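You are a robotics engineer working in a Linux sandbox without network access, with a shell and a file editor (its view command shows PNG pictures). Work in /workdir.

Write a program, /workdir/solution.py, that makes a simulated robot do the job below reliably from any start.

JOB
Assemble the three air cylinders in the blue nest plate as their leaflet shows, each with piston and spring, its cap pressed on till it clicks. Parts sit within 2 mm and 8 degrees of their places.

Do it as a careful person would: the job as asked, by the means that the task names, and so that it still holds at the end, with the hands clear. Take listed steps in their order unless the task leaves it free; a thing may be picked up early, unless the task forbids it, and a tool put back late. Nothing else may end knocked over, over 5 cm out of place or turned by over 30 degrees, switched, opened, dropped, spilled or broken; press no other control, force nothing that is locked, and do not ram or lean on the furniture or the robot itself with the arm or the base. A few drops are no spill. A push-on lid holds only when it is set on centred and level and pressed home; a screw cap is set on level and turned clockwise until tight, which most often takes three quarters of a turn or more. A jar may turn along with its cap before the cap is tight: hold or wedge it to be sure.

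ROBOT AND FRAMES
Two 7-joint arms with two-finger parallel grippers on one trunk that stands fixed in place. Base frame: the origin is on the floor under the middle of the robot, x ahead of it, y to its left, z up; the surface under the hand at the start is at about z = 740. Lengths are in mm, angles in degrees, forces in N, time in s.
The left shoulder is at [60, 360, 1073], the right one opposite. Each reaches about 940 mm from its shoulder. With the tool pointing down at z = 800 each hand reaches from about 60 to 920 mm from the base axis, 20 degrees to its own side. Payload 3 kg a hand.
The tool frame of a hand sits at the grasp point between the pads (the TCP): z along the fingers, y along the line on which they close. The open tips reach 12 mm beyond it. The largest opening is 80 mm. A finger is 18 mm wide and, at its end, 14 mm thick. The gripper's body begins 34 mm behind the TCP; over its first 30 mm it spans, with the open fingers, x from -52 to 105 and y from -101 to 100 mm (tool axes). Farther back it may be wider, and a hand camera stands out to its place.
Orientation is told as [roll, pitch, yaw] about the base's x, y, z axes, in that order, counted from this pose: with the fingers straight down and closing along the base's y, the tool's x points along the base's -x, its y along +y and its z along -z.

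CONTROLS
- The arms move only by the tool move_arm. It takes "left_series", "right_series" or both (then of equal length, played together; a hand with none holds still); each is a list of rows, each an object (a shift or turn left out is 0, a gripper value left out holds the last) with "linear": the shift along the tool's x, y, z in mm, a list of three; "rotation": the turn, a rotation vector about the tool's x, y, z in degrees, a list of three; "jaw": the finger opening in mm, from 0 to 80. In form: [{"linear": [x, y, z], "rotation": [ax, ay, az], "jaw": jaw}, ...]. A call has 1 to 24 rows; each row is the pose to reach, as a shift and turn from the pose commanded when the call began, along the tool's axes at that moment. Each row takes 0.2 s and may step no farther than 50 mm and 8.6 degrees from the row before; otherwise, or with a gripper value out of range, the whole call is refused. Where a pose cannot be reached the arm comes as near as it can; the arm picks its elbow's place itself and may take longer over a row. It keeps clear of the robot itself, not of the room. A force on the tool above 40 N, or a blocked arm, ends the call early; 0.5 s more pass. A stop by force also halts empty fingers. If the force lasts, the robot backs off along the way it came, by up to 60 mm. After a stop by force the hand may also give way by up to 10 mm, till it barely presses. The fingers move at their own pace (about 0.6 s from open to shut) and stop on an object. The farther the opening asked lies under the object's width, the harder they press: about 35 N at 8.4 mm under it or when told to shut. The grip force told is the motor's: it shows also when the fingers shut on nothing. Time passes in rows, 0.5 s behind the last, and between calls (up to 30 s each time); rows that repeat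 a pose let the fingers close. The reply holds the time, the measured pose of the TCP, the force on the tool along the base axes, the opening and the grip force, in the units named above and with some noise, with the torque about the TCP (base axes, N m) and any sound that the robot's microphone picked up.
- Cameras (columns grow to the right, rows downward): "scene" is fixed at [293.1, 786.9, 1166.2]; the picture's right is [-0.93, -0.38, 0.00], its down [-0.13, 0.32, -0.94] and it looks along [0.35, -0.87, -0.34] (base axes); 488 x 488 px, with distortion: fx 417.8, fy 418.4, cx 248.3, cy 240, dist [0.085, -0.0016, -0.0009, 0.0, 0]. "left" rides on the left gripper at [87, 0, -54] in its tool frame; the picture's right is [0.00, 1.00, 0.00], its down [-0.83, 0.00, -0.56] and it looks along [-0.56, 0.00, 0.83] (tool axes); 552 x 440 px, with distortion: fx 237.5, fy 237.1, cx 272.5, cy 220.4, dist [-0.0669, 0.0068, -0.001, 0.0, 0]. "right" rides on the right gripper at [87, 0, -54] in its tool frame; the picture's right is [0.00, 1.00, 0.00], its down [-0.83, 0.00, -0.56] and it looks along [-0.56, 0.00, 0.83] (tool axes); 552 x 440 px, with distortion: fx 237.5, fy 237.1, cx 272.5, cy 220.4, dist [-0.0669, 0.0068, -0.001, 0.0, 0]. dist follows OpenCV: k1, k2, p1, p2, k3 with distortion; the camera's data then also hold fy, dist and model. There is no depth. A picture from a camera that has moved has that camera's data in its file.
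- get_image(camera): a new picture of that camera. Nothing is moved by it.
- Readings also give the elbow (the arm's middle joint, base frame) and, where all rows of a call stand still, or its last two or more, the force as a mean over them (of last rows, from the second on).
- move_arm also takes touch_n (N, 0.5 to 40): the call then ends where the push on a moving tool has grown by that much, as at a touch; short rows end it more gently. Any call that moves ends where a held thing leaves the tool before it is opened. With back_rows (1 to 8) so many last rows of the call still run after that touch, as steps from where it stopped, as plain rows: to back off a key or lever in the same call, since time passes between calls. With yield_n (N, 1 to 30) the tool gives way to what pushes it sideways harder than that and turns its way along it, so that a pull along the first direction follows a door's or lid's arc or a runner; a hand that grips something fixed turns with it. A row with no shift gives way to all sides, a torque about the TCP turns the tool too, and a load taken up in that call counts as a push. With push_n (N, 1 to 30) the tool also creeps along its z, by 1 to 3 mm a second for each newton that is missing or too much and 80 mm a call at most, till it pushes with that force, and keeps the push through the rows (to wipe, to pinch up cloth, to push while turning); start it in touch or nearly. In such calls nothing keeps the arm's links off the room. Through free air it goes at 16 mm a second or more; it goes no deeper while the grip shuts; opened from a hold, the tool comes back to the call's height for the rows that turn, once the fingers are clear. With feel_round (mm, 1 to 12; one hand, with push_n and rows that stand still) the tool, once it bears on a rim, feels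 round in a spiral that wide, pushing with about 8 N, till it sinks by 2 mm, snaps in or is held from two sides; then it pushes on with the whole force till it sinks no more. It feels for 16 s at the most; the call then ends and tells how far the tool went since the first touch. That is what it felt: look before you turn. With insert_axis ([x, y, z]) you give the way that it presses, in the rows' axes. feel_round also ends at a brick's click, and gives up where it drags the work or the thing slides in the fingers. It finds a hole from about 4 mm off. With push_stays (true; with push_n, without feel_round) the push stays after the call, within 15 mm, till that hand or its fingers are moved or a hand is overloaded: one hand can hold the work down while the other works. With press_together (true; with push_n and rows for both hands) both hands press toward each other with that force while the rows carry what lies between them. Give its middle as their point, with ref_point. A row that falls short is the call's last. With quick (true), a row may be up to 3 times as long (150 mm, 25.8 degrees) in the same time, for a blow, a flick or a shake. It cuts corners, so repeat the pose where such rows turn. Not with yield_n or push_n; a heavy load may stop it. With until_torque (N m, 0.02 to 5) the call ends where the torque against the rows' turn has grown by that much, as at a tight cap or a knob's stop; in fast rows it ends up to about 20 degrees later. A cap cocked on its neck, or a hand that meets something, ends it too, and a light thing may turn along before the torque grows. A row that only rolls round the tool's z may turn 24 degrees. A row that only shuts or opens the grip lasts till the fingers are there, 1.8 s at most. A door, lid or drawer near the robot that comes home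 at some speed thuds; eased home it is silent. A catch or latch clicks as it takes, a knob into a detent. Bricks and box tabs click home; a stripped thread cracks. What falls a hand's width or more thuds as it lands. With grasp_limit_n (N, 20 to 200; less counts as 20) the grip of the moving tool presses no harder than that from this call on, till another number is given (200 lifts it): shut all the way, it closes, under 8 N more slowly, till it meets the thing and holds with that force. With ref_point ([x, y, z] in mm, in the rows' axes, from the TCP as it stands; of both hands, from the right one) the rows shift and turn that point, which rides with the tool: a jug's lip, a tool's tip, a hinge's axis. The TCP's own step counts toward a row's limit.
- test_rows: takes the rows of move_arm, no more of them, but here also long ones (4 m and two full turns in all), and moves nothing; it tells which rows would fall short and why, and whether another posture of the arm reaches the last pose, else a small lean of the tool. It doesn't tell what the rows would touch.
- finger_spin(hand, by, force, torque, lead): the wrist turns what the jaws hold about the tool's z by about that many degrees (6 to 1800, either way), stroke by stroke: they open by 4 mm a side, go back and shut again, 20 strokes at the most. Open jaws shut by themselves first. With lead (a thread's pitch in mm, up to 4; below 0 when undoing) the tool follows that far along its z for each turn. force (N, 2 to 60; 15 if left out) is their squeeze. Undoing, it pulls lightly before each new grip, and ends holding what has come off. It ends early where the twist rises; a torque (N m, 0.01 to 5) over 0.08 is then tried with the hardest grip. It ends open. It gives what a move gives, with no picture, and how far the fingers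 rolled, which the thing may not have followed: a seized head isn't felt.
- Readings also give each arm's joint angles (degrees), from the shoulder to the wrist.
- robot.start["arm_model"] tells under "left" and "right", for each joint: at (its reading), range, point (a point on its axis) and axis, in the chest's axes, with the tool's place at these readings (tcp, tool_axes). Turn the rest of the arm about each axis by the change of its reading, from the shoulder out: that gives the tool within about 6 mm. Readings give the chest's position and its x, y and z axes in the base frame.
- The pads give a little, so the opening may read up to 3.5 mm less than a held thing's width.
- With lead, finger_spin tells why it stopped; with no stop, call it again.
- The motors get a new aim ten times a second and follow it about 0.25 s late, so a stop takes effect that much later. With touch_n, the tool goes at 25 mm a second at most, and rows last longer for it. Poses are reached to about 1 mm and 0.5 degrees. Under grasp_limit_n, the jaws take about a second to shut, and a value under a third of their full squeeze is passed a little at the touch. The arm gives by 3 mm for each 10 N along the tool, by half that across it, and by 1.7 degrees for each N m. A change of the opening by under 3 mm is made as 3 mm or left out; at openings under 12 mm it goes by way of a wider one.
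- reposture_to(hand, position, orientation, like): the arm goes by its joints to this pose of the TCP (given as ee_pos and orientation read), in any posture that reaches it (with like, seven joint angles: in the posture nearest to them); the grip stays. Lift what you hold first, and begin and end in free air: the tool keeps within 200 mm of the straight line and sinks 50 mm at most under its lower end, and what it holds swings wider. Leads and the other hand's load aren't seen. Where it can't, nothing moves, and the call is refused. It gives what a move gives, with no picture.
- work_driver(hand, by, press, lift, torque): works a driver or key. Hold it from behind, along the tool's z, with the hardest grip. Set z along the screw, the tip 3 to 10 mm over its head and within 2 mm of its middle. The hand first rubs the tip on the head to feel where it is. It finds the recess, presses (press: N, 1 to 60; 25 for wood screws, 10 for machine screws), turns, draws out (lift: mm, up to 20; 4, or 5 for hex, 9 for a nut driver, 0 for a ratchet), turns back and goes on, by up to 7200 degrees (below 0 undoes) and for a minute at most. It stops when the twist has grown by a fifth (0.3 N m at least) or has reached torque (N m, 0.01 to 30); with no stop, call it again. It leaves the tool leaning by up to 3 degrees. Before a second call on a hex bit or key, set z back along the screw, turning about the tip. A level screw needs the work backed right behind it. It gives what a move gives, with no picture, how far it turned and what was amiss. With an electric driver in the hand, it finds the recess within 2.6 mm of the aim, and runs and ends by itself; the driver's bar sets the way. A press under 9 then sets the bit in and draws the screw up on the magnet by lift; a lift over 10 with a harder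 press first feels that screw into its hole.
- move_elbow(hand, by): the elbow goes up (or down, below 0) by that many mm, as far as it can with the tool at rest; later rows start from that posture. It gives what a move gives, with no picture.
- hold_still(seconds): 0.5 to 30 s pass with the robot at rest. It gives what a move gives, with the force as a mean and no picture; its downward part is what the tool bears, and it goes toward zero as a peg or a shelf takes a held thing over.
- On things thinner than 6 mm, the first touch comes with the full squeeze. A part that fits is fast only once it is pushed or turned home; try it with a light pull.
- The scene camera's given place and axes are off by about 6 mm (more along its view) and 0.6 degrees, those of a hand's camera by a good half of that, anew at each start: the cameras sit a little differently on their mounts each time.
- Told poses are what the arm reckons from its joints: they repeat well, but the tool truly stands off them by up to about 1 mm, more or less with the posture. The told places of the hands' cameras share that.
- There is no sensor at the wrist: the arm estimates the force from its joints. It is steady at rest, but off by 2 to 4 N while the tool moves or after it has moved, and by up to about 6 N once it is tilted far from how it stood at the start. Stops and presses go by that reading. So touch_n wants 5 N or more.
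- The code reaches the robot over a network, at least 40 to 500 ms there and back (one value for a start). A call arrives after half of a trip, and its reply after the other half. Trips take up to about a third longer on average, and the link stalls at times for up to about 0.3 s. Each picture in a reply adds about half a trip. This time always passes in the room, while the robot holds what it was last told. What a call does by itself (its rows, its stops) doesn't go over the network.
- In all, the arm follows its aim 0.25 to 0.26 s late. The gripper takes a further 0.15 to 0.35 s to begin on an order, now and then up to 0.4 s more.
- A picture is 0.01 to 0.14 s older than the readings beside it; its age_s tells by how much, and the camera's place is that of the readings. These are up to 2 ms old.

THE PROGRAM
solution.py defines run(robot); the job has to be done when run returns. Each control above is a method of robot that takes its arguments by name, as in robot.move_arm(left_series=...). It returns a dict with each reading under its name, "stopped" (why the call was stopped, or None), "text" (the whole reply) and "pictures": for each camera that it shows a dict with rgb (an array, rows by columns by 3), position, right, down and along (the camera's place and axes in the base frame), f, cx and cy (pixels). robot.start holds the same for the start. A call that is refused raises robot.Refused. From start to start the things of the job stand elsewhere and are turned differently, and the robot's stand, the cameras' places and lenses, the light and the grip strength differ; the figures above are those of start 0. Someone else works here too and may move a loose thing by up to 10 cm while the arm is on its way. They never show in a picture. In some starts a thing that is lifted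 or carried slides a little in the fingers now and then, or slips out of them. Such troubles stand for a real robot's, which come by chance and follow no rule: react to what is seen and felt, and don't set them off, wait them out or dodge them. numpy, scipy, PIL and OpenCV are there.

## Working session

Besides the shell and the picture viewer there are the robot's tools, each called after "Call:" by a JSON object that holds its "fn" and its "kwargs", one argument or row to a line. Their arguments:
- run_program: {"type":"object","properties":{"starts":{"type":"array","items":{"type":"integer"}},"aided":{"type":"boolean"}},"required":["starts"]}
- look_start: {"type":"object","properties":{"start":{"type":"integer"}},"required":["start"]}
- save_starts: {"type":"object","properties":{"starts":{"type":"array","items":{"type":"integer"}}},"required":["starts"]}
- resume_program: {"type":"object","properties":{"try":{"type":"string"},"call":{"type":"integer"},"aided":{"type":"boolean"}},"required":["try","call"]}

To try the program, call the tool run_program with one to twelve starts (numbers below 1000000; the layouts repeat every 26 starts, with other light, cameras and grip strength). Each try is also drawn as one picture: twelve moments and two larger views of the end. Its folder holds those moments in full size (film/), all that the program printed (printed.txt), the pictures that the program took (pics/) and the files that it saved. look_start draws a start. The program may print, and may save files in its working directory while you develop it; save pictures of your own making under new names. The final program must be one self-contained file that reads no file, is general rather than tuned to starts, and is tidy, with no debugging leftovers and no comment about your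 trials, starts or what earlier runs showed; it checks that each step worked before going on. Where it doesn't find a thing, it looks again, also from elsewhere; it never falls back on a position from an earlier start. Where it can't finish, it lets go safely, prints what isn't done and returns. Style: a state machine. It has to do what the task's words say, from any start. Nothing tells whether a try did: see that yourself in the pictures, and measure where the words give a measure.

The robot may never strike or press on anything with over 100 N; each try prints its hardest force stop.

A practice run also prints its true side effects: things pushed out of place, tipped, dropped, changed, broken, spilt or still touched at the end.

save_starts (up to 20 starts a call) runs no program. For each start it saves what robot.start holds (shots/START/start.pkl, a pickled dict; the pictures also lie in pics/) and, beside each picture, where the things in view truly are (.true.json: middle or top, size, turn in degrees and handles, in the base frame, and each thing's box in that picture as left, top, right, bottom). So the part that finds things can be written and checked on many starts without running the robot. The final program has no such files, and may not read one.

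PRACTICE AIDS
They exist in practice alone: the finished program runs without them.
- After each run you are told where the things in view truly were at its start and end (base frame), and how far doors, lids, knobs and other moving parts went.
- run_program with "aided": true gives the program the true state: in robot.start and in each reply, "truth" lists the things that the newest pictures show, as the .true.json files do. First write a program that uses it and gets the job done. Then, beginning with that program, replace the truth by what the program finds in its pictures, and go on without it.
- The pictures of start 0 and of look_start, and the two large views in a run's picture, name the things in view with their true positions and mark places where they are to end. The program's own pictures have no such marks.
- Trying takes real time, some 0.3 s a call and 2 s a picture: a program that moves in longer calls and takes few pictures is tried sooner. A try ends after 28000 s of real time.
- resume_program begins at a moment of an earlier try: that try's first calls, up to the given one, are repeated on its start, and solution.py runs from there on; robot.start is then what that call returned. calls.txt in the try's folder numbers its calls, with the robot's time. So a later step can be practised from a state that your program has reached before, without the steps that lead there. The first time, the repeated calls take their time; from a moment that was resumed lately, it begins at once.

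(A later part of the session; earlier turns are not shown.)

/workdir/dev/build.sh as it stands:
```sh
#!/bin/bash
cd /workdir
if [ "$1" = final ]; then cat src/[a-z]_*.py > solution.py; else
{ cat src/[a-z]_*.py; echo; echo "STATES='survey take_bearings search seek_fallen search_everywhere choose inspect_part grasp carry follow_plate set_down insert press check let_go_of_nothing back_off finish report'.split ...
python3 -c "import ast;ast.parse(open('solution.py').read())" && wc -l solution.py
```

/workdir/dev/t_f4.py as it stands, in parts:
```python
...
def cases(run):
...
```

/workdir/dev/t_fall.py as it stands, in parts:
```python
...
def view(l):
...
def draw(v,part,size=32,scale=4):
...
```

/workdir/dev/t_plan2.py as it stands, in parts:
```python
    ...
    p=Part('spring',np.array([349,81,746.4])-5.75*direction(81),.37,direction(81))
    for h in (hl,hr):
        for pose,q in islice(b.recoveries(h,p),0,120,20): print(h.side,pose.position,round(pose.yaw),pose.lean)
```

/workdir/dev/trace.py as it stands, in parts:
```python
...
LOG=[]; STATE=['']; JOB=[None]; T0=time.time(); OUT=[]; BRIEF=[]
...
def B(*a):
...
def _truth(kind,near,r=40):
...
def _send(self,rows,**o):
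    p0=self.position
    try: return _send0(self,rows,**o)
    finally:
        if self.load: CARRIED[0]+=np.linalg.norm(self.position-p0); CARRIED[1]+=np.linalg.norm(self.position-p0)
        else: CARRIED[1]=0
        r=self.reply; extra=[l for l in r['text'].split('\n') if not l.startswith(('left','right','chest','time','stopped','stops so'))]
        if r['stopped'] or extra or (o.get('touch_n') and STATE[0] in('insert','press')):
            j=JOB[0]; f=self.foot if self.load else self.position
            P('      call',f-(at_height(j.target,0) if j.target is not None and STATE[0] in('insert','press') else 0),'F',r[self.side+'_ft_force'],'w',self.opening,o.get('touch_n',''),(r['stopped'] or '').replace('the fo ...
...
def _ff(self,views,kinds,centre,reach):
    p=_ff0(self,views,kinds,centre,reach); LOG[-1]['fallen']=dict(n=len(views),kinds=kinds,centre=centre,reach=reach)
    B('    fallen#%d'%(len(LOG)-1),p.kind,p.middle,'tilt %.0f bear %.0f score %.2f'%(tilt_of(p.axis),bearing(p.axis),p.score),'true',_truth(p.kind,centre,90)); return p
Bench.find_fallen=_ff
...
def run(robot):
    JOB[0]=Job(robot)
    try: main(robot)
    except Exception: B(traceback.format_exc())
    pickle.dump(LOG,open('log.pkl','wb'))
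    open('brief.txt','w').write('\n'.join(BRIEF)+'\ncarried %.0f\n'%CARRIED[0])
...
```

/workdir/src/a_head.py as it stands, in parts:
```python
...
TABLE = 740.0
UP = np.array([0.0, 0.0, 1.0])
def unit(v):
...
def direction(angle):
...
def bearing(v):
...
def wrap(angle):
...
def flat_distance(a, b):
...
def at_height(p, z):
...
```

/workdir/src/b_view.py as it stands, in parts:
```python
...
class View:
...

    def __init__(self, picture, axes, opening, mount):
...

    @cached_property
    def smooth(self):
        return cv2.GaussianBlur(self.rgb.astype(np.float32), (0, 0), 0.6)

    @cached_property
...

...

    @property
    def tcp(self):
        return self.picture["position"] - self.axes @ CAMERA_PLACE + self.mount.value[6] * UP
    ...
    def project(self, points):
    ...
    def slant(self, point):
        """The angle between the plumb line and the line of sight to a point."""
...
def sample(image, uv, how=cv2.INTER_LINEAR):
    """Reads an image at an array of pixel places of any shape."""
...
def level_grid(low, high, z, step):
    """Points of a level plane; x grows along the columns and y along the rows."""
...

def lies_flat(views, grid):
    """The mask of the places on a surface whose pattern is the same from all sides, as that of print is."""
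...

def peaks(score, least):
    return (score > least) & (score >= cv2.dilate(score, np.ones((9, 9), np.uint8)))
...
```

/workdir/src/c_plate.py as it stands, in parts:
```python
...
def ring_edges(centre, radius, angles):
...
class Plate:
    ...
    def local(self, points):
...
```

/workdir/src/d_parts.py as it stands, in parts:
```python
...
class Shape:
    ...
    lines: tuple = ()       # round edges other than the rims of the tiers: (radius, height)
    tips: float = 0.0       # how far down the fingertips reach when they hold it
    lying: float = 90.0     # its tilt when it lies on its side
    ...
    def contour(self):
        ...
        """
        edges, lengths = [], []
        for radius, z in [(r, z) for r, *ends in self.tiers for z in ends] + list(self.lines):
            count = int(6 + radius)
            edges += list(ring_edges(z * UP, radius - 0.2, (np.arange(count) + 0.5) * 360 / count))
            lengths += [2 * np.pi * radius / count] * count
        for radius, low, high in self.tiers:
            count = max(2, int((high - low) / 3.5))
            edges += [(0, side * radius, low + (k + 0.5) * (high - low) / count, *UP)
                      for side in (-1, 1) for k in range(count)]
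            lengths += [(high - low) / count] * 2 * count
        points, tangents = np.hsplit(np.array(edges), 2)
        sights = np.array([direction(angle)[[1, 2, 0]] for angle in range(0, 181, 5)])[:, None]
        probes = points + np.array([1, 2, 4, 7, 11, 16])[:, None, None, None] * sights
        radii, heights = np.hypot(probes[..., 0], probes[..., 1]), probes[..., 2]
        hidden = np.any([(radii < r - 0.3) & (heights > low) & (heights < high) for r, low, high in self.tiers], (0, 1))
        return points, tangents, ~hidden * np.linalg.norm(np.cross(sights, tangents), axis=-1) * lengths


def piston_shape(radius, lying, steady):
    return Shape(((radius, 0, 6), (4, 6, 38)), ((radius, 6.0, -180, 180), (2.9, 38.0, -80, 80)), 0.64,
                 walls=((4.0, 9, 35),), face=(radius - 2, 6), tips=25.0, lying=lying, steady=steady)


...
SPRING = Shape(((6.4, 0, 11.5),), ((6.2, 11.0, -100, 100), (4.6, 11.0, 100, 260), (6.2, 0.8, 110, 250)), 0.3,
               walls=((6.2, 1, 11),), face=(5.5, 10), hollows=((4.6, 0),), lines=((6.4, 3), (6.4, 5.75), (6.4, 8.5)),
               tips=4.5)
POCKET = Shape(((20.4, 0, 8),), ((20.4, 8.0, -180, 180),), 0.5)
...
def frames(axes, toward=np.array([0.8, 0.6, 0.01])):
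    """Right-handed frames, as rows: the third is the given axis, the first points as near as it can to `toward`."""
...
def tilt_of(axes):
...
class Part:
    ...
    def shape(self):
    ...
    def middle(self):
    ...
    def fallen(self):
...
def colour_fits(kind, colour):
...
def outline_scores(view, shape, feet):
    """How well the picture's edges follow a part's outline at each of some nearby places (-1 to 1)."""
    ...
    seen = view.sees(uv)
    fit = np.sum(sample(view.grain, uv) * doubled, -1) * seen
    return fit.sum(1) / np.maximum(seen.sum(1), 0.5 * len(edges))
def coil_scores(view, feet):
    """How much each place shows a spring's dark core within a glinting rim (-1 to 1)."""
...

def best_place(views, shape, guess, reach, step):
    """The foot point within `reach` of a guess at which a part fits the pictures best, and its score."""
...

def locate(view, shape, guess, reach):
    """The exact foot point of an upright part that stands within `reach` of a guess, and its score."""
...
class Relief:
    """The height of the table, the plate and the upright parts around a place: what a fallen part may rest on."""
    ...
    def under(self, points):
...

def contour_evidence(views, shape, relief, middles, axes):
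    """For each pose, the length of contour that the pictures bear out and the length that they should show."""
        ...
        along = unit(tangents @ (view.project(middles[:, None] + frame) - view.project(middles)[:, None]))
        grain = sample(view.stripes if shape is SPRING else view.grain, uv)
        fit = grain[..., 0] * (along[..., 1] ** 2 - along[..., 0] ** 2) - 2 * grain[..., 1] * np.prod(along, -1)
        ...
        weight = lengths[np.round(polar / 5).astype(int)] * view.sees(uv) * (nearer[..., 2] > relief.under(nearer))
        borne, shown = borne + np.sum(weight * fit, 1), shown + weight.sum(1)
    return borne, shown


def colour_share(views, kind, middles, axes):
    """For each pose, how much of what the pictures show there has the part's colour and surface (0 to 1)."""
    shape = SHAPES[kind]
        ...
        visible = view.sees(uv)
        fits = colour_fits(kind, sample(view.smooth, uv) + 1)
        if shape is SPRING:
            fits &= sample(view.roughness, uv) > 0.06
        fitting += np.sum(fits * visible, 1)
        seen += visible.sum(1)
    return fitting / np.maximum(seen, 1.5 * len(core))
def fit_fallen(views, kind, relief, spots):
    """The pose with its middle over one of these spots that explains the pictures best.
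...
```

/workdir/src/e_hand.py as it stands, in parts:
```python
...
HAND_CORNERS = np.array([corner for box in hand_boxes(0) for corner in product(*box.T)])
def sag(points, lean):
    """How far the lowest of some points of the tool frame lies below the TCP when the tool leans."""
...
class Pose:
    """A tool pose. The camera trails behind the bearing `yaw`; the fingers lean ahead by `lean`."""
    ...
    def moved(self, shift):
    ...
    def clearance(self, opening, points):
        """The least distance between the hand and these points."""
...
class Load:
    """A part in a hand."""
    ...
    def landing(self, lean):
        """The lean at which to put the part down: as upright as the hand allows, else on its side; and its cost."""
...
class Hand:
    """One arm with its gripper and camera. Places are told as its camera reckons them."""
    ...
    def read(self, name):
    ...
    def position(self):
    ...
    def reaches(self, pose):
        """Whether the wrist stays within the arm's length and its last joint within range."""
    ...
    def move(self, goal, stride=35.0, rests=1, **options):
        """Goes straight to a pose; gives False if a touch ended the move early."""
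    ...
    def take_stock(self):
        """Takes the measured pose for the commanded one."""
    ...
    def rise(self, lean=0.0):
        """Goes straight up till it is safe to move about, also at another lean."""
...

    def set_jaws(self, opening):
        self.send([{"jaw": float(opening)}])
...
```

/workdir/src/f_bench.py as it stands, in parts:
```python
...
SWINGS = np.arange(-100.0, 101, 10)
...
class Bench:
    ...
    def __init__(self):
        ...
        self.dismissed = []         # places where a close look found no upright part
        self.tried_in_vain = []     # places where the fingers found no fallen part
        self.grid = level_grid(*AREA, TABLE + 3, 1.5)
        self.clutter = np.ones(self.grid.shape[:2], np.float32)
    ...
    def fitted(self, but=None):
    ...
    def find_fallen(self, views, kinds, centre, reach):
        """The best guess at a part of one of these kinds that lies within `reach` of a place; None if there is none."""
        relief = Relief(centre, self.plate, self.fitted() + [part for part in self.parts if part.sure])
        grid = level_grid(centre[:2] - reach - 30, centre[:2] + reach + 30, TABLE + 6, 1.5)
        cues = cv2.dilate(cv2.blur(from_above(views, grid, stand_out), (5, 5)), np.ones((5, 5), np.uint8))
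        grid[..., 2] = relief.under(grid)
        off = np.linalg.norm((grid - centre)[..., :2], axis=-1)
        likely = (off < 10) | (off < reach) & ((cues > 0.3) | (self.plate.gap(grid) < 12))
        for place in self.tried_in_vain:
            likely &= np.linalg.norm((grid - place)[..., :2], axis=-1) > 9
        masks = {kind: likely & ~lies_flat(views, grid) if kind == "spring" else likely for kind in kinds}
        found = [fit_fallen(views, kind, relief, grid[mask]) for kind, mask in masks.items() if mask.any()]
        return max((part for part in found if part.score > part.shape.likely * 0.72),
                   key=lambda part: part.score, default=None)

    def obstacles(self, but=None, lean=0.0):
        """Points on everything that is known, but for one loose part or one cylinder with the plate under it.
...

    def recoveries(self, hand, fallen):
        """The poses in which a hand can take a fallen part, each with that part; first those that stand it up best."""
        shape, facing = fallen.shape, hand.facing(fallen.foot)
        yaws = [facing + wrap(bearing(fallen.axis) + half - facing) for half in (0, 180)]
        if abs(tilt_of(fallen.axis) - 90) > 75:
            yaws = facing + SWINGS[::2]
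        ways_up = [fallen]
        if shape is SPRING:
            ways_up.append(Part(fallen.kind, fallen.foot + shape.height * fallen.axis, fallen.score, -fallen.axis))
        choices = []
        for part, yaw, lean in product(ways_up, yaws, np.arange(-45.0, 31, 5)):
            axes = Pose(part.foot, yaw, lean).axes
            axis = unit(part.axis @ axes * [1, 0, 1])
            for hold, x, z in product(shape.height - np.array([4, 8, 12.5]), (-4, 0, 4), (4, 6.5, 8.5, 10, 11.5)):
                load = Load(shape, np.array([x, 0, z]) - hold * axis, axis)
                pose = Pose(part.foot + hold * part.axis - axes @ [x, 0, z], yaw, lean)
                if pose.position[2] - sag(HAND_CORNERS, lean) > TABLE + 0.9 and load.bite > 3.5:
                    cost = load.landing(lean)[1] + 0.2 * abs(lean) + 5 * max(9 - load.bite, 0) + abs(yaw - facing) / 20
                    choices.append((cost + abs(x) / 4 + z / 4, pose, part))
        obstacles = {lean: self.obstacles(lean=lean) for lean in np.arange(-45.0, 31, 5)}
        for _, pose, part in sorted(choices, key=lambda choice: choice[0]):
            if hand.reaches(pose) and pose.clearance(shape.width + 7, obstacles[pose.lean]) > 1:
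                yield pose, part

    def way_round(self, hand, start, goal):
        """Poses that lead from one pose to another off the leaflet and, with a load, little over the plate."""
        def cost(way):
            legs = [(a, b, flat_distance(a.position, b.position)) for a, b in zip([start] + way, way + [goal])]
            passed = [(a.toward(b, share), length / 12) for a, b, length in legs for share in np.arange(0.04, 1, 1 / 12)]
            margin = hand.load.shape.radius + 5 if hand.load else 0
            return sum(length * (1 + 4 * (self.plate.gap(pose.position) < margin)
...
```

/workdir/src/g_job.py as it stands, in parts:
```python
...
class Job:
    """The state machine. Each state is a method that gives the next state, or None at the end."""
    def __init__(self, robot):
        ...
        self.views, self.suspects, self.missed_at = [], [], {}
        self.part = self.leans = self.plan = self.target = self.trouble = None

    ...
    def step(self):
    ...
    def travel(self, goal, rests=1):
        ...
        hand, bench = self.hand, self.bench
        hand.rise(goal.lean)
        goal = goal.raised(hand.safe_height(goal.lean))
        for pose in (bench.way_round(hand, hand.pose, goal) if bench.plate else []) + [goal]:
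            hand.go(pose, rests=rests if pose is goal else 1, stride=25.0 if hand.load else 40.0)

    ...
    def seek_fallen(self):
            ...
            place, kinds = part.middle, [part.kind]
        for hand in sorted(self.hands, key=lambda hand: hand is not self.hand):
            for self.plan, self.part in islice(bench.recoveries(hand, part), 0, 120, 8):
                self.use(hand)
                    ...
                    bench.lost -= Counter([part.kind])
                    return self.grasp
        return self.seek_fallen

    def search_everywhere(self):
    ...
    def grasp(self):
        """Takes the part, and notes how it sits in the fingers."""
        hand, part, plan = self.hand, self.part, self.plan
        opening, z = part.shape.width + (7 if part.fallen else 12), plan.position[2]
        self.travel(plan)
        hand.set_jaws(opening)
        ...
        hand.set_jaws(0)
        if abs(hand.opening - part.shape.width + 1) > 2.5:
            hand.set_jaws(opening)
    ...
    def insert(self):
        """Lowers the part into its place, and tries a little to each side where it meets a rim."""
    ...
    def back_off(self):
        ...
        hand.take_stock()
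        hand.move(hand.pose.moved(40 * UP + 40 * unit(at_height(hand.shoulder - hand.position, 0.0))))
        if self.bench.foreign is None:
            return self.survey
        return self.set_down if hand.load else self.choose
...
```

```bash
cd /workdir; cat > dev/t_f8.py <<'E'
import sys; sys.path.insert(0,'dev')
from t_f4 import *
rows=[]
for i,b,vs,f,ls in cases('015_start12'):
    if i in (63,71,79):
        p=b.find_fallen(vs,['spring'],f['centre'],f['reach'])
        print(i,p.middle,p.score,colour_share(vs,'spring',p.middle[None],p.axis[None]),[sample(v.roughness,v.project(p.middle[None])) for v in vs])
        rows.append(np.hstack([draw(v,p,40,3) for v in vs]))
cv2.imwrite('/tmp/s.png',np.vstack(rows))
E
python3 dev/t_f8.py; grep -n "roughness" src/*.py
```

```text
63 [578.59  91.55 763.32] 0.2849584316126958 [0.71] [array([0.13], dtype=float32), array([0.17], dtype=float32), array([0.13], dtype=float32), array([0.24], dtype=float32)]
71 [545.79 137.26 768.97] 0.43636862070712745 [0.5] [array([0.01], dtype=float32), array([0.04], dtype=float32), array([0.01], dtype=float32), array([0.02], dtype=float32)]
79 [535.66  75.78 774.52] 0.4096990311303977 [0.54] [array([0.09], dtype=float32), array([0.05], dtype=float32), array([0.04], dtype=float32), array([0.03], dtype=float32)]
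src/b_view.py:42:    def roughness(self):
src/d_parts.py:332:            fits &= sample(view.roughness, uv) > 0.06
```

View /tmp/s.png

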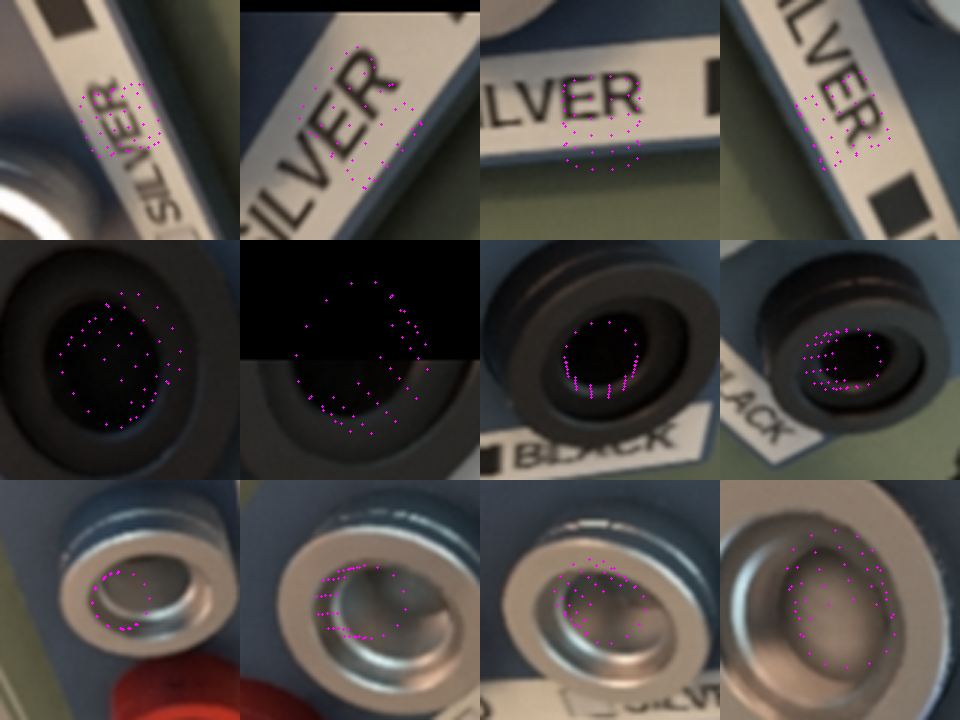

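```bash
cd /workdir; python3 - <<'E'
p='src/d_parts.py'; s=open(p).read()
s=s.replace('''    tips: float = 0.0 ''','''    coils: tuple = ()       # the heights of the stripes around its wall
    tips: float = 0.0 ''')
a=s.index("        edges, lengths = [], []\n"); b=s.index("def piston_shape")
s=s[:a]+'''        edges, lengths = [], []
        coils = [(self.radius, z) for z in self.coils]
        for radius, z in coils + [(r, z) for r, *ends in self.tiers for z in ends] + list(self.lines):
            count = int(6 + radius)
            edges += list(ring_edges(z * UP, radius - 0.2, (np.arange(count) + 0.5) * 360 / count))
            lengths += [2 * np.pi * radius / count] * count
        for radius, low, high in self.tiers:
            count = max(2, int((high - low) / 3.5))
            edges += [(0, side * radius, low + (k + 0.5) * (high - low) / count, *UP)
                      for side in (-1, 1) for k in range(count)]
            lengths += [(high - low) / count] * 2 * count
        points, tangents = np.hsplit(np.array(edges), 2)
        sights = np.array([direction(angle)[[1, 2, 0]] for angle in range(0, 181, 5)])[:, None]
        probes = points + np.array([1, 2, 4, 7, 11, 16])[:, None, None, None] * sights
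        radii, heights = np.hypot(probes[..., 0], probes[..., 1]), probes[..., 2]
        hidden = np.any([(radii < r - 0.3) & (heights > low) & (heights < high) for r, low, high in self.tiers], (0, 1))
        facing = np.where(np.isin(points[:, 2], self.coils) & (tangents[:, 2] == 0),
                          1.5 * (sights[..., 0] * points[:, 0]).clip(0) / self.radius, 1.0)
        return points, tangents, ~hidden * facing * np.linalg.norm(np.cross(sights, tangents), axis=-1) * lengths


'''+s[b:]
s=s.replace("lines=((6.4, 3), (6.4, 5.75), (6.4, 8.5)),\n               tips=4.5)","lines=((4.6, 0), (4.6, 11.5)),\n               coils=(1.2, 3.0, 4.8, 6.7, 8.5, 10.3), tips=4.5)")
open(p,'w').write(s)
E
cat > dev/t_f7.py <<'E'
import sys; sys.path.insert(0,'dev')
import lib
from t_f4 import *
C=[]
for run,ids in (('016_start6',(65,111,129,133,73,51)),('016_start20',(51,)),('015_start12',(63,67,71,75,79,83)),('015_start2',(77,))):
    for i,b,vs,f,ls in cases(run):
        if i in ids: C.append((run[-2:],i,b,vs,f))
def stripes(v,floor):
    image = cv2.GaussianBlur(np.log(v.rgb.astype(np.float32).mean(2) + 25), (0, 0), 0.5)
    a, b, c = (cv2.Sobel(image, cv2.CV_32F, dx, 2 - dx, scale=1 / 4) for dx in (2, 1, 0))
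    xx, xy, yy = (cv2.GaussianBlur(k, (0, 0), 0.8) for k in (a * a + b * b, b * (a + c), b * b + c * c))
    return np.dstack([xx - yy, 2 * xy]) / (xx + yy + floor ** 2)[..., None]
for r,i,b,vs,f in C:
    out=[]
    for floor in (0.025,0.05,0.08):
        for v in vs: v.stripes=stripes(v,floor)
        p=b.find_fallen(vs,['spring'],f['centre'],f['reach'])
        out.append(p and '%s %3.0f %.2f'%(np.round(p.middle),tilt_of(p.axis),p.score))
    print(r,i,*out,sep=' | ')
E
python3 dev/t_f7.py
```

```text
t6 | 51 | [ 604. -130.  746.]   0 0.47 | [ 604. -130.  746.]   0 0.43 | [ 604. -130.  746.] 180 0.37
t6 | 65 | [ 365. -150.  746.]  90 0.34 | [ 365. -150.  746.]  90 0.30 | [ 365. -150.  746.]  90 0.26
t6 | 73 | [420. -75. 746.] 180 0.54 | [420. -75. 746.]   0 0.48 | [420. -75. 746.]   0 0.40
t6 | 111 | [ 365. -150.  746.]  90 0.39 | [ 365. -150.  746.]  90 0.34 | [ 365. -150.  746.]  90 0.29
t6 | 129 | [349.  81. 746.]  90 0.40 | [349.  81. 746.]  90 0.36 | [349.  81. 746.]  90 0.30
t6 | 133 | [349.  81. 746.]  90 0.45 | [349.  81. 746.]  90 0.41 | [349.  81. 746.]  90 0.35
20 | 51 | [352. 277. 746.] 180 0.46 | [352. 277. 746.]   0 0.38 | [352. 277. 746.]   0 0.30
12 | 63 | [578.  90. 764.] 104 0.36 | [578.  90. 764.]  81 0.30 | [579. 116. 764.] 100 0.23
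12 | 67 | None | None | None
12 | 71 | [548.  64. 776.]  75 0.38 | [547.  64. 779.]  71 0.32 | [548.  63. 779.]  71 0.26
12 | 75 | [556. 135. 780.]  71 0.33 | [556. 135. 780.]  71 0.26 | None
12 | 79 | [546.  65. 777.] 128 0.45 | [547.  65. 777.] 128 0.39 | [547.  65. 777.] 129 0.31
12 | 83 | [554.  68. 780.] 107 0.40 | [546.  63. 779.]  72 0.34 | [547.  64. 779.]  71 0.27
t2 | 77 | None | None | None
```

```bash
cd /workdir; cat > dev/t_f9.py <<'E'
import sys; sys.path.insert(0,'dev')
from t_f4 import *
C=[]
for run,ids in (('016_start6',(65,111,129,133)),('015_start12',(63,71,75,79,83))):
    for i,b,vs,f,ls in cases(run):
        if i in ids: C.append((run[-2:],i,b,vs,f))
zs=np.arange(-5.0,5.01,0.4)
for r,i,b,vs,f in C:
    p=b.find_fallen(vs,['spring'],f['centre'],f['reach']); print(r,i,p.middle,'%.2f'%p.score)
    for v in vs:
        s=unit(v.eye-p.middle); fr=frames(p.axis,s)
        pts=p.middle+np.array([[ (5.6*direction(a)+z*UP) for z in zs] for a in (-40,-20,0,20,40)])@fr
        g=np.log(sample(v.rgb.astype(np.float32).mean(2),v.project(pts),cv2.INTER_CUBIC)+25).mean(0)
        d=np.diff(g); d-=d.mean(); z=zs[1:]
        print('   polar %.0f'%np.degrees(np.arccos(abs(s@p.axis))),'sd %.3f'%d.std(),np.array([2*abs(np.mean(d*np.exp(2j*np.pi*z/P)))**2/d.var() for P in (1.5,1.65,1.8,1.95,2.1,2.3,2.5,2.8)]))
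E
python3 dev/t_f9.py
```

```text
t6 65 [ 365.17 -150.11  746.4 ] 0.34
   polar 74 sd 0.084 [0.01 0.33 0.58 0.25 0.05 0.01 0.06 0.3 ]
   polar 88 sd 0.138 [0.01 0.48 0.71 0.31 0.12 0.1  0.03 0.05]
   polar 65 sd 0.063 [0.03 0.   0.28 0.36 0.07 0.06 0.23 0.2 ]
   polar 69 sd 0.088 [0.03 0.04 0.52 0.61 0.26 0.08 0.08 0.03]
t6 111 [ 365.17 -150.16  746.4 ] 0.39
   polar 73 sd 0.088 [0.   0.45 0.72 0.27 0.08 0.06 0.   0.12]
   polar 88 sd 0.150 [0.   0.31 0.73 0.49 0.18 0.06 0.03 0.05]
   polar 65 sd 0.061 [0.04 0.03 0.43 0.39 0.05 0.2  0.37 0.21]
   polar 69 sd 0.087 [0.05 0.08 0.67 0.62 0.16 0.06 0.13 0.04]
t6 129 [349.28  80.99 746.4 ] 0.40
   polar 84 sd 0.080 [0.01 0.24 0.59 0.47 0.29 0.15 0.09 0.05]
   polar 83 sd 0.165 [0.03 0.27 0.77 0.65 0.25 0.02 0.02 0.01]
   polar 60 sd 0.053 [0.02 0.03 0.32 0.55 0.46 0.17 0.03 0.12]
   polar 74 sd 0.067 [0.05 0.36 0.74 0.51 0.15 0.   0.05 0.06]
t6 133 [348.87  80.56 746.4 ] 0.45
   polar 83 sd 0.102 [0.   0.36 0.8  0.6  0.26 0.06 0.02 0.01]
   polar 82 sd 0.187 [0.05 0.26 0.77 0.61 0.21 0.01 0.02 0.03]
   polar 59 sd 0.065 [0.03 0.11 0.59 0.78 0.48 0.1  0.   0.  ]
   polar 73 sd 0.101 [0.03 0.25 0.77 0.66 0.21 0.   0.06 0.06]
12 63 [578.27  89.55 764.27] 0.36
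   polar 78 sd 0.074 [0.02 0.01 0.04 0.01 0.09 0.37 0.59 0.57]
   polar 90 sd 0.163 [0.07 0.04 0.14 0.05 0.01 0.22 0.46 0.45]
   polar 63 sd 0.112 [0.03 0.04 0.03 0.13 0.14 0.03 0.07 0.2 ]
   polar 83 sd 0.131 [0.06 0.09 0.01 0.03 0.04 0.12 0.48 0.59]
12 71 [548.26  64.17 776.34] 0.38
   polar 80 sd 0.078 [0.01 0.02 0.01 0.07 0.21 0.15 0.03 0.01]
   polar 88 sd 0.151 [0.01 0.02 0.03 0.1  0.19 0.23 0.12 0.  ]
   polar 78 sd 0.065 [0.01 0.01 0.01 0.02 0.1  0.14 0.05 0.  ]
   polar 72 sd 0.050 [0.   0.   0.01 0.02 0.   0.03 0.14 0.27]
12 75 [555.77 134.89 779.74] 0.33
   polar 76 sd 0.035 [0.01 0.03 0.13 0.18 0.08 0.02 0.09 0.13]
   polar 87 sd 0.066 [0.01 0.18 0.12 0.01 0.01 0.07 0.21 0.21]
   polar 73 sd 0.120 [0.01 0.13 0.07 0.03 0.12 0.16 0.21 0.25]
   polar 89 sd 0.104 [0.   0.04 0.13 0.1  0.01 0.08 0.24 0.3 ]
12 79 [545.93  65.11 776.74] 0.45
   polar 81 sd 0.102 [0.   0.01 0.   0.02 0.06 0.02 0.01 0.11]
   polar 89 sd 0.126 [0.01 0.02 0.02 0.   0.03 0.19 0.37 0.25]
   polar 86 sd 0.096 [0.   0.02 0.01 0.02 0.07 0.12 0.19 0.16]
   polar 69 sd 0.117 [0.02 0.02 0.01 0.05 0.11 0.1  0.05 0.01]
12 83 [554.16  67.9  780.08] 0.40
   polar 90 sd 0.056 [0.   0.12 0.05 0.04 0.13 0.02 0.04 0.12]
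   polar 87 sd 0.105 [0.07 0.07 0.03 0.08 0.24 0.39 0.25 0.02]
   polar 72 sd 0.076 [0.04 0.21 0.1  0.09 0.44 0.57 0.24 0.01]
   polar 88 sd 0.102 [0.02 0.17 0.09 0.09 0.13 0.1  0.08 0.08]
```

```bash
cd /workdir; python3 - <<'E'
p='src/b_view.py'; s=open(p).read()
a=s.index("    @cached_property\n    def stripes"); b=s.index("    @property\n    def tcp")
s=s[:a]+s[b:]
a=s.index("def lies_flat"); b=s.index("def peaks")
s=s[:a]+s[b:]
open(p,'w').write(s)
p='src/d_parts.py'; s=open(p).read()
s=s.replace('''    coils: tuple = ()       # the heights of the stripes around its wall
''','')
s=s.replace('''        coils = [(self.radius, z) for z in self.coils]
        for radius, z in coils + [''','''        for radius, z in [''')
s=s.replace('''        facing = np.where(np.isin(points[:, 2], self.coils) & (tangents[:, 2] == 0),
                          1.5 * (sights[..., 0] * points[:, 0]).clip(0) / self.radius, 1.0)
''','').replace("~hidden * facing *","~hidden *")
s=s.replace("lines=((4.6, 0), (4.6, 11.5)),\n               coils=(1.2, 3.0, 4.8, 6.7, 8.5, 10.3), tips=4.5)","lines=((4.8, 0), (4.8, 11.5)), tips=4.5)\nCOIL_PITCH = 1.85")
s=s.replace('''        fits = colour_fits(kind, sample(view.smooth, uv) + 1)
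        if shape is SPRING:
            fits &= sample(view.roughness, uv) > 0.06
        fitting += np.sum(fits * visible, 1)
''','''        fitting += np.sum(colour_fits(kind, sample(view.smooth, uv) + 1) * visible, 1)
''').replace("colour and surface (0","colour (0")
s=s.replace("sample(view.stripes if shape is SPRING else view.grain, uv)","sample(view.grain, uv)")
s=s.replace('''        borne, shown = borne + np.sum(weight * fit, 1), shown + weight.sum(1)
''','''        borne, shown = borne + np.sum(weight * fit, 1), shown + weight.sum(1)
        if shape is SPRING:
            coils = 3 * weight.sum(1) * np.sin(np.radians(polar)) ** 6
            borne, shown = borne + coils * coil_rhythm(view, middles, frame), shown + coils
''')
s=s.replace('''def contour_evidence(''','''def coil_rhythm(view, middles, frame):
    """For each pose of a spring, how clearly its near side shows light and dark at the coil's pitch (0 to 1)."""
    heights = np.arange(-5.0, 5.01, 0.5)
    ends = np.array([5.6 * direction(angle) + z * UP for z in (-5, 5) for angle in (-35, 0, 35)])
    low, high = np.split(view.project(middles[:, None] + ends @ frame)[:, :, None], 2, 1)
    light = np.log(sample(view.rgb, low + (high - low) * (0.5 + heights[:, None] / 10)).sum(-1) + 75.0).mean(1)
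    change = np.diff(light) - np.diff(light).mean(1, keepdims=True)
    beat = np.abs(np.mean(change * np.exp(2j * np.pi * heights[1:] / COIL_PITCH), 1))
    return np.minimum(3.2 * beat ** 2 / (change.var(1) + 0.02 ** 2), 1)


def contour_evidence(''')
open(p,'w').write(s)
p='src/f_bench.py'; s=open(p).read()
s=s.replace('''        grid[..., 2] = relief.under(grid)
''','''        grid[..., 2] = relief.under(grid)
''')
s=s.replace('''        masks = {kind: likely & ~lies_flat(views, grid) if kind == "spring" else likely for kind in kinds}
        found = [fit_fallen(views, kind, relief, grid[mask]) for kind, mask in masks.items() if mask.any()]
        return max((part for part in found if part.score > part.shape.likely * 0.72),
                   key=lambda part: part.score, default=None)
''','''        found = [fit_fallen(views, kind, relief, grid[likely]) for kind in kinds if likely.any()]
        return max((part for part in found if part.score > 0.0), key=lambda part: part.score, default=None)
''')
open(p,'w').write(s)
E
cat > dev/t_f7.py <<'E'
import sys; sys.path.insert(0,'dev')
from t_f4 import *
for run,ids in (('016_start6',(65,111,129,133,73,51,55)),('016_start20',(51,55)),('015_start12',(63,67,71,75,79,83,131)),('015_start2',(77,81,85))):
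    for i,b,vs,f,ls in cases(run):
        if i in ids:
            t=time.time(); p=b.find_fallen(vs,['spring'],f['centre'],f['reach'])
            print(run,i,p and '%s %3.0f %4.0f %.2f'%(p.middle,tilt_of(p.axis),bearing(p.axis),p.score),'%.1fs'%(time.time()-t))
E
python3 dev/t_f7.py
```

```text
016_start6 51 [ 558.86 -164.62  745.75] 180 -170 0.45 2.8s
016_start6 55 [ 603.07 -129.75  745.75] 180  136 0.53 1.6s
016_start6 65 [ 365.5  -149.96  746.4 ]  90  -98 0.62 1.8s
016_start6 73 [419.21 -75.37 745.75]   0    0 0.46 1.7s
016_start6 111 [ 365.12 -150.13  746.4 ]  90  -96 0.75 1.9s
016_start6 129 [348.5  79.7 746.4]  90   80 0.74 2.0s
016_start6 133 [348.46  80.9  746.4 ]  90   82 0.80 1.9s
016_start20 51 [351.4  277.59 745.75]   0    0 0.47 2.1s
016_start20 55 [351.36 277.86 745.75] 180 -152 0.44 1.6s
015_start12 63 [574.51  53.52 764.39]  90   27 0.37 2.9s
015_start12 67 [669.82  33.15 752.69]  20  142 0.26 1.5s
015_start12 71 [541.18  75.01 758.75]   0    0 0.40 3.2s
015_start12 75 [554.01 135.44 782.72]  75  -33 0.40 1.5s
015_start12 79 [535.42  77.17 778.99] 171 -128 0.37 3.1s
015_start12 83 [541.84  75.61 758.75]   0    0 0.61 1.9s
015_start12 131 [601.44 254.92 746.4 ]  90  -21 0.34 2.6s
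015_start2 77 [499.17 184.08 746.36]  90   32 0.30 3.2s
015_start2 81 [389.96  57.03 746.4 ]  90 -123 0.29 3.3s
015_start2 85 [392.92  54.6  746.4 ]  90 -103 0.33 3.2s
```

```bash
cd /workdir; python3 - <<'E'
p='src/d_parts.py'; s=open(p).read()
a=s.index("def best_place"); b=s.index("def locate")
s=s[:a]+'''def best_of(views, shape, feet):
    """The one of these foot points at which an upright part fits the pictures best, and its score."""
    scores = [outline_scores(view, shape, feet) for view in views]
    if shape is SPRING:
        scores = [0.6 * score + 0.4 * coil_scores(view, feet) for view, score in zip(views, scores)]
    scores = np.average(scores, 0, [np.cos(np.radians(view.slant(feet.mean(0)))) ** 8 for view in views])
    return feet[np.argmax(scores)], float(scores.max())


def best_place(views, shape, guess, reach, step):
    return best_of(views, shape, level_grid(guess[:2] - reach, guess[:2] + reach + 0.01, guess[2], step).reshape(-1, 3))


'''+s[b:]
open(p,'w').write(s)
E
cat > dev/t_f7.py <<'E'
import sys; sys.path.insert(0,'dev')
from t_f4 import *
for run,ids in (('016_start6',(65,111,129,133,73,51,55,69,83,115)),('016_start20',(51,55)),('015_start12',(63,67,71,75,79,83,131)),('015_start2',(77,81,85))):
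    for i,b,vs,f,ls in cases(run):
        if i in ids:
            t=time.time(); c=f['centre']; r=f['reach']
            rel=Relief(c,b.plate,b.fitted()); g=level_grid(c[:2]-r,c[:2]+r,0,1.5); g[...,2]=rel.under(g)
            foot,s=best_of(vs,SPRING,g.reshape(-1,3)); foot,s2=best_place(vs,SPRING,foot,2,0.5)
            print(run,i,foot,'%.2f %.2f'%(s,s2),'%.1fs'%(time.time()-t))
E
python3 dev/t_f7.py
```

```text
016_start6 51 [ 603.05 -129.67  740.  ] 0.67 0.75 0.4s
016_start6 55 [ 602.89 -129.79  740.  ] 0.71 0.83 0.1s
016_start6 65 [ 367.9  -149.42  740.  ] 0.25 0.27 0.4s
016_start6 69 [419.48 -75.29 740.  ] 0.66 0.70 0.4s
016_start6 73 [419.56 -75.34 740.  ] 0.74 0.74 0.1s
016_start6 83 [426.58  44.8  740.  ] 0.59 0.70 0.4s
016_start6 111 [ 367.45 -148.69  740.  ] 0.25 0.27 0.4s
016_start6 115 [359.94 -27.79 740.  ] 0.62 0.75 0.3s
016_start6 129 [351.41  80.5  740.  ] 0.25 0.24 0.4s
016_start6 133 [351.8   79.43 740.  ] 0.25 0.25 0.1s
016_start20 51 [351.51 277.42 740.  ] 0.76 0.76 0.4s
016_start20 55 [351.29 277.61 740.  ] 0.75 0.77 0.1s
015_start12 63 [663.23  31.1  740.  ] 0.24 0.26 0.4s
015_start12 67 [664.73  30.61 740.  ] 0.22 0.24 0.1s
015_start12 71 [573.78 115.81 758.  ] 0.46 0.53 0.4s
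015_start12 75 [546.87 133.57 753.  ] 0.18 0.19 0.1s
015_start12 79 [572.53 115.3  758.  ] 0.43 0.46 0.4s
015_start12 83 [542.37  76.06 753.  ] 0.27 0.27 0.1s
015_start12 131 [609.46 257.83 740.  ] 0.19 0.21 0.4s
015_start2 77 [495.02 164.39 740.  ] 0.23 0.30 0.4s
015_start2 81 [380.1  104.09 740.  ] 0.22 0.18 0.4s
015_start2 85 [393.22  43.55 740.  ] 0.18 0.18 0.4s
```

```bash
cd /workdir; python3 - <<'E'
p='src/f_bench.py'; s=open(p).read()
s=s.replace('''        self.tried_in_vain = []     # places where the fingers found no fallen part
''','')
a=s.index("        likely = (off < 10)"); b=s.index("    def obstacles")
s=s[:a]+'''        spots = grid[(off < 10) | (off < reach) & ((cues > 0.3) | (self.plate.gap(grid) < 12))]
        if "spring" in kinds:
            standing = Part("spring", *best_place(views, SPRING, best_of(views, SPRING, spots)[0], 2, 0.5))
            if standing.sure and all(flat_distance(standing.foot, part.foot) > 10 for part in known):
                return standing
        best = max((fit_fallen(views, kind, relief, spots) for kind in kinds), key=lambda part: part.score)
        return best if best.score > 0.48 else None

'''+s[b:]
s=s.replace('''        relief = Relief(centre, self.plate, self.fitted() + [part for part in self.parts if part.sure])
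        grid = level_grid(centre[:2] - reach''','''        known = self.fitted() + [part for part in self.parts if part.sure]
        relief = Relief(centre, self.plate, known)
        grid = level_grid(centre[:2] - reach''')
a=s.index("    def recoveries"); b=s.index("    def way_round")
s=s[:a]+'''    def recoveries(self, hand, fallen):
        """The ways in which a hand can take a fallen part: pose, opening and part; first those that stand it up best."""
        shape, facing = fallen.shape, hand.facing(fallen.foot)
        skews = (0, -20, 20) + (-45, 45, -70, 70, 90) * (shape is SPRING)
        turns = [(facing + wrap(bearing(fallen.axis) + skew + half - facing), skew) for skew in skews for half in (0, 180)]
        if abs(tilt_of(fallen.axis) - 90) > 68:
            turns = [(facing + swing, 0) for swing in SWINGS]
        ways_up = [fallen]
        if shape is SPRING:
            ways_up.append(Part(fallen.kind, fallen.foot + shape.height * fallen.axis, fallen.score, -fallen.axis))
        choices = []
        for part, (yaw, skew), lean in product(ways_up, turns, np.arange(-45.0, 31, 5)):
            axes = Pose(part.foot, yaw, lean).axes
            opening = shape.width + 7 + min(abs(skew), 20) / (3 if shape is not SPRING else 10)
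            axis = unit(part.axis @ axes * [1, 0, 1])
            if abs(yaw - facing) > 101 or skew and lean not in (-15, 0, 15):
                continue
            for hold, x, z in product(shape.height - np.array([4, 8, 12.5]), (-4, 0, 4), (4, 6.5, 8.5, 10, 11.5)):
                load = Load(shape, np.array([x, 0, z]) - hold * axis, axis)
                pose = Pose(part.foot + hold * part.axis - axes @ [x, 0, z], yaw, lean)
                if pose.position[2] - sag(HAND_CORNERS, lean) > TABLE + 0.9 and load.bite > 3.5 and hold > 3:
                    cost = 200 + abs(skew) if skew else load.landing(lean)[1]
                    cost += 0.2 * abs(lean) + 5 * max(9 - load.bite, 0) + abs(yaw - facing) / 20 + (abs(x) + z) / 4
                    choices.append((cost, pose, opening, part))
        obstacles = {lean: self.obstacles(lean=lean) for lean in np.arange(-45.0, 31, 5)}
        for _, pose, opening, part in sorted(choices, key=lambda choice: choice[0]):
            if hand.reaches(pose) and pose.clearance(opening, obstacles[pose.lean]) > 0.8:
                yield pose, opening, part

'''+s[b:]
open(p,'w').write(s)

p='src/g_job.py'; s=open(p).read()
s=s.replace('''        for hand in sorted(self.hands, key=lambda hand: hand is not self.hand):
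            for self.plan, self.part in islice(''','''        bench.parts = [other for other in bench.parts if other.sure or flat_distance(other.foot, place) > 30]
        for hand in sorted(self.hands, key=lambda hand: hand is not self.hand):
            for self.plan, self.opening, self.part in islice(''')
s=s.replace('''        hand, part, plan = self.hand, self.part, self.plan
        opening, z = part.shape.width + (7 if part.fallen else 12), plan.position[2]
''','''        hand, part, plan, opening = self.hand, self.part, self.plan, self.opening
        z = plan.position[2]
''')
s=s.replace('''        if abs(hand.opening - part.shape.width + 1) > 2.5:''','''        if not -3.5 < hand.opening - part.shape.width < (5 if part.fallen else 1.5):''')
s=s.replace('''                break
        return self.grasp
''','''                break
        self.opening = part.shape.width + 12
        return self.grasp
''')
s=s.replace("self.part = self.leans = self.plan = self.target","self.part = self.leans = self.plan = self.opening = self.target")
s=s.replace('''        hand.rise(goal.lean)
        goal =''','''        hand.rise(goal.lean)
        if hand.wound_up:
            hand.unwind()
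        goal =''')
s=s.replace('''        hand.move(hand.pose.moved(40 * UP + 40 * unit(at_height(hand.shoulder - hand.position, 0.0))))
''','''        hand.move(hand.pose.moved(40 * UP + 40 * unit(at_height(hand.shoulder - hand.position, 0.0))))
        hand.unwind()
''')
open(p,'w').write(s)

p='src/e_hand.py'; s=open(p).read()
s=s.replace('''    def set_jaws(self''','''    def easy_joints(self, pose):
        """Roughly the joint angles of the elbow-up posture for a pose."""
        way, facing = (-1 if self.side == "left" else 1), self.facing(pose.position)
        return np.array([way * facing, 0, 0, 130, 0, 50, way * (facing - pose.yaw)])

    @property
    def wound_up(self):
        """Whether the shoulder's joints have drifted against each other toward the ends of their ranges."""
        return np.abs(self.read("joint angles") - self.easy_joints(self.pose))[[0, 2]].max() > 95

    def unwind(self):
        """Brings the arm back to its elbow-up posture, high over the table and well away from the leaflet."""
        self.move(self.pose.moved(np.array([min(560 - self.position[0], 0), 0, max(930 - self.position[2], 0)])))
        goal = Pose(at_height(self.handy, 970.0), self.facing(self.handy))
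        self.reply = self.robot.reposture_to(hand=self.side, position=goal.position.tolist(),
                                             orientation=[0.0, 0.0, goal.yaw], like=self.easy_joints(goal).tolist())
        self.take_stock()

    def set_jaws(self''')
open(p,'w').write(s)

p='dev/trace.py'; s=open(p).read()
s=s.replace('''    B('    fallen#%d'%(len(LOG)-1),p.kind,p.middle,'tilt %.0f bear %.0f score %.2f'%(tilt_of(p.axis),bearing(p.axis),p.score),'true',_truth(p.kind,centre,90)); return p''',
'''    B('    fallen#%d'%(len(LOG)-1),*((p.kind,p.middle,'tilt %.0f bear %.0f score %.2f'%(tilt_of(p.axis),bearing(p.axis),p.score)) if p else ('None',centre[:2],'best %.2f'%BEST[0])),'true',_truth(p.kind if p else kinds[0],centre,75 if reach>20 else 15)); BEST[0]=0; return p
BEST=[0]; _fit0=fit_fallen
def fit_fallen(*a):
    p=_fit0(*a); BEST[0]=max(BEST[0],p.score); return p
_uw0=Hand.unwind
def _uw(self):
    B('    UNWIND',self.side,self.position,self.read('joint angles')); _uw0(self); B('      ->',self.read('joint angles'))
Hand.unwind=_uw
JOINTS=[]''')
s=s.replace("        r=self.reply; extra","        JOINTS.append((self.side,STATE[0],self.position,self.pose.yaw,self.pose.lean,self.read('joint angles'),self.read('joint angles')-self.easy_joints(self.pose),self.read('elbow')))\n        r=self.reply; extra")
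s=s.replace("    pickle.dump(LOG,open('log.pkl','wb'))","    pickle.dump(LOG,open('log.pkl','wb')); pickle.dump(JOINTS,open('joints.pkl','wb'))")
open(p,'w').write(s)
E
cat > dev/inj3.py <<'E'


# ======== development: let go of parts over the plate
INJ={1:1,3:1,5:1,6:1,8:1,10:1}; RNG=np.random.default_rng()
_send1=Hand.send
def _send2(self,rows,**o):
    j=JOB[0]; k=len(j.bench.done)
    if self.load and STATE[0]=='insert' and INJ.get(k,0)>0 and len(rows)>=5 and not o:
        INJ[k]-=1; n=RNG.integers(0,2)
        f=RNG.uniform(0.5,1.0)
        rows=[dict(r,linear=[f*x for x in r['linear']]) for r in rows[:4]]; rows[n]['jaw']=self.opening+7
        _send1(self,rows,**o)
        B('   dropped at',j.bench.plate.local(self.foot)[:2]-POCKETS[j.step.colour])
        raise Slipped
    return _send1(self,rows,**o)
Hand.send=_send2
_count0=Job.count
def _count(self,what):
    n=_count0(self,what)
    return n*2 if what in('search','everywhere') and n>1 else n
Job.count=_count
def _fail(self,trouble):
    B('FAILED',trouble,'- going on'); 
    if self.hand.load or self.hand.reply['time']>1500: self.trouble=trouble; return self.finish
    self.bench.done.append(self.step); self.bench.lost.clear(); return self.choose
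Job.fail=_fail
E
sed -i 's/for pose,q in islice/for pose,o,q in islice/' dev/t_plan2.py; sed -i 's/^    for h in (hl,hr):/    b.parts=[q for q in b.parts if q.sure]\n    for h in (hl,hr):/' dev/t_plan2.py;  time python3 dev/t_plan2.py; dev/build.sh dev/inj3.py
```

```text
[('spring', array([351.5 ,  79.19]), 0.31)]
left [348.2   75.95 756.63] -99 -40.0
left [348.84  80.   754.87] -99 5.0
left [349.11  81.7  755.47] -99 -10.0
left [349.    81.01 756.25] -99 -10.0
left [348.73  79.27 756.4 ] -99 0.0
left [349.61  84.87 755.65] -99 -15.0
right [349.8   86.05 756.63] 81 -40.0
right [348.61  78.54 754.87] 81 5.0
right [348.97  80.79 755.47] 81 -10.0
right [349.    81.01 756.25] 81 10.0
right [348.73  79.27 756.4 ] 81 0.0
right [349.61  84.87 755.65] 81 15.0
1896 solution.py
real	0m15.568s
user	0m15.304s
sys	0m0.463s
```

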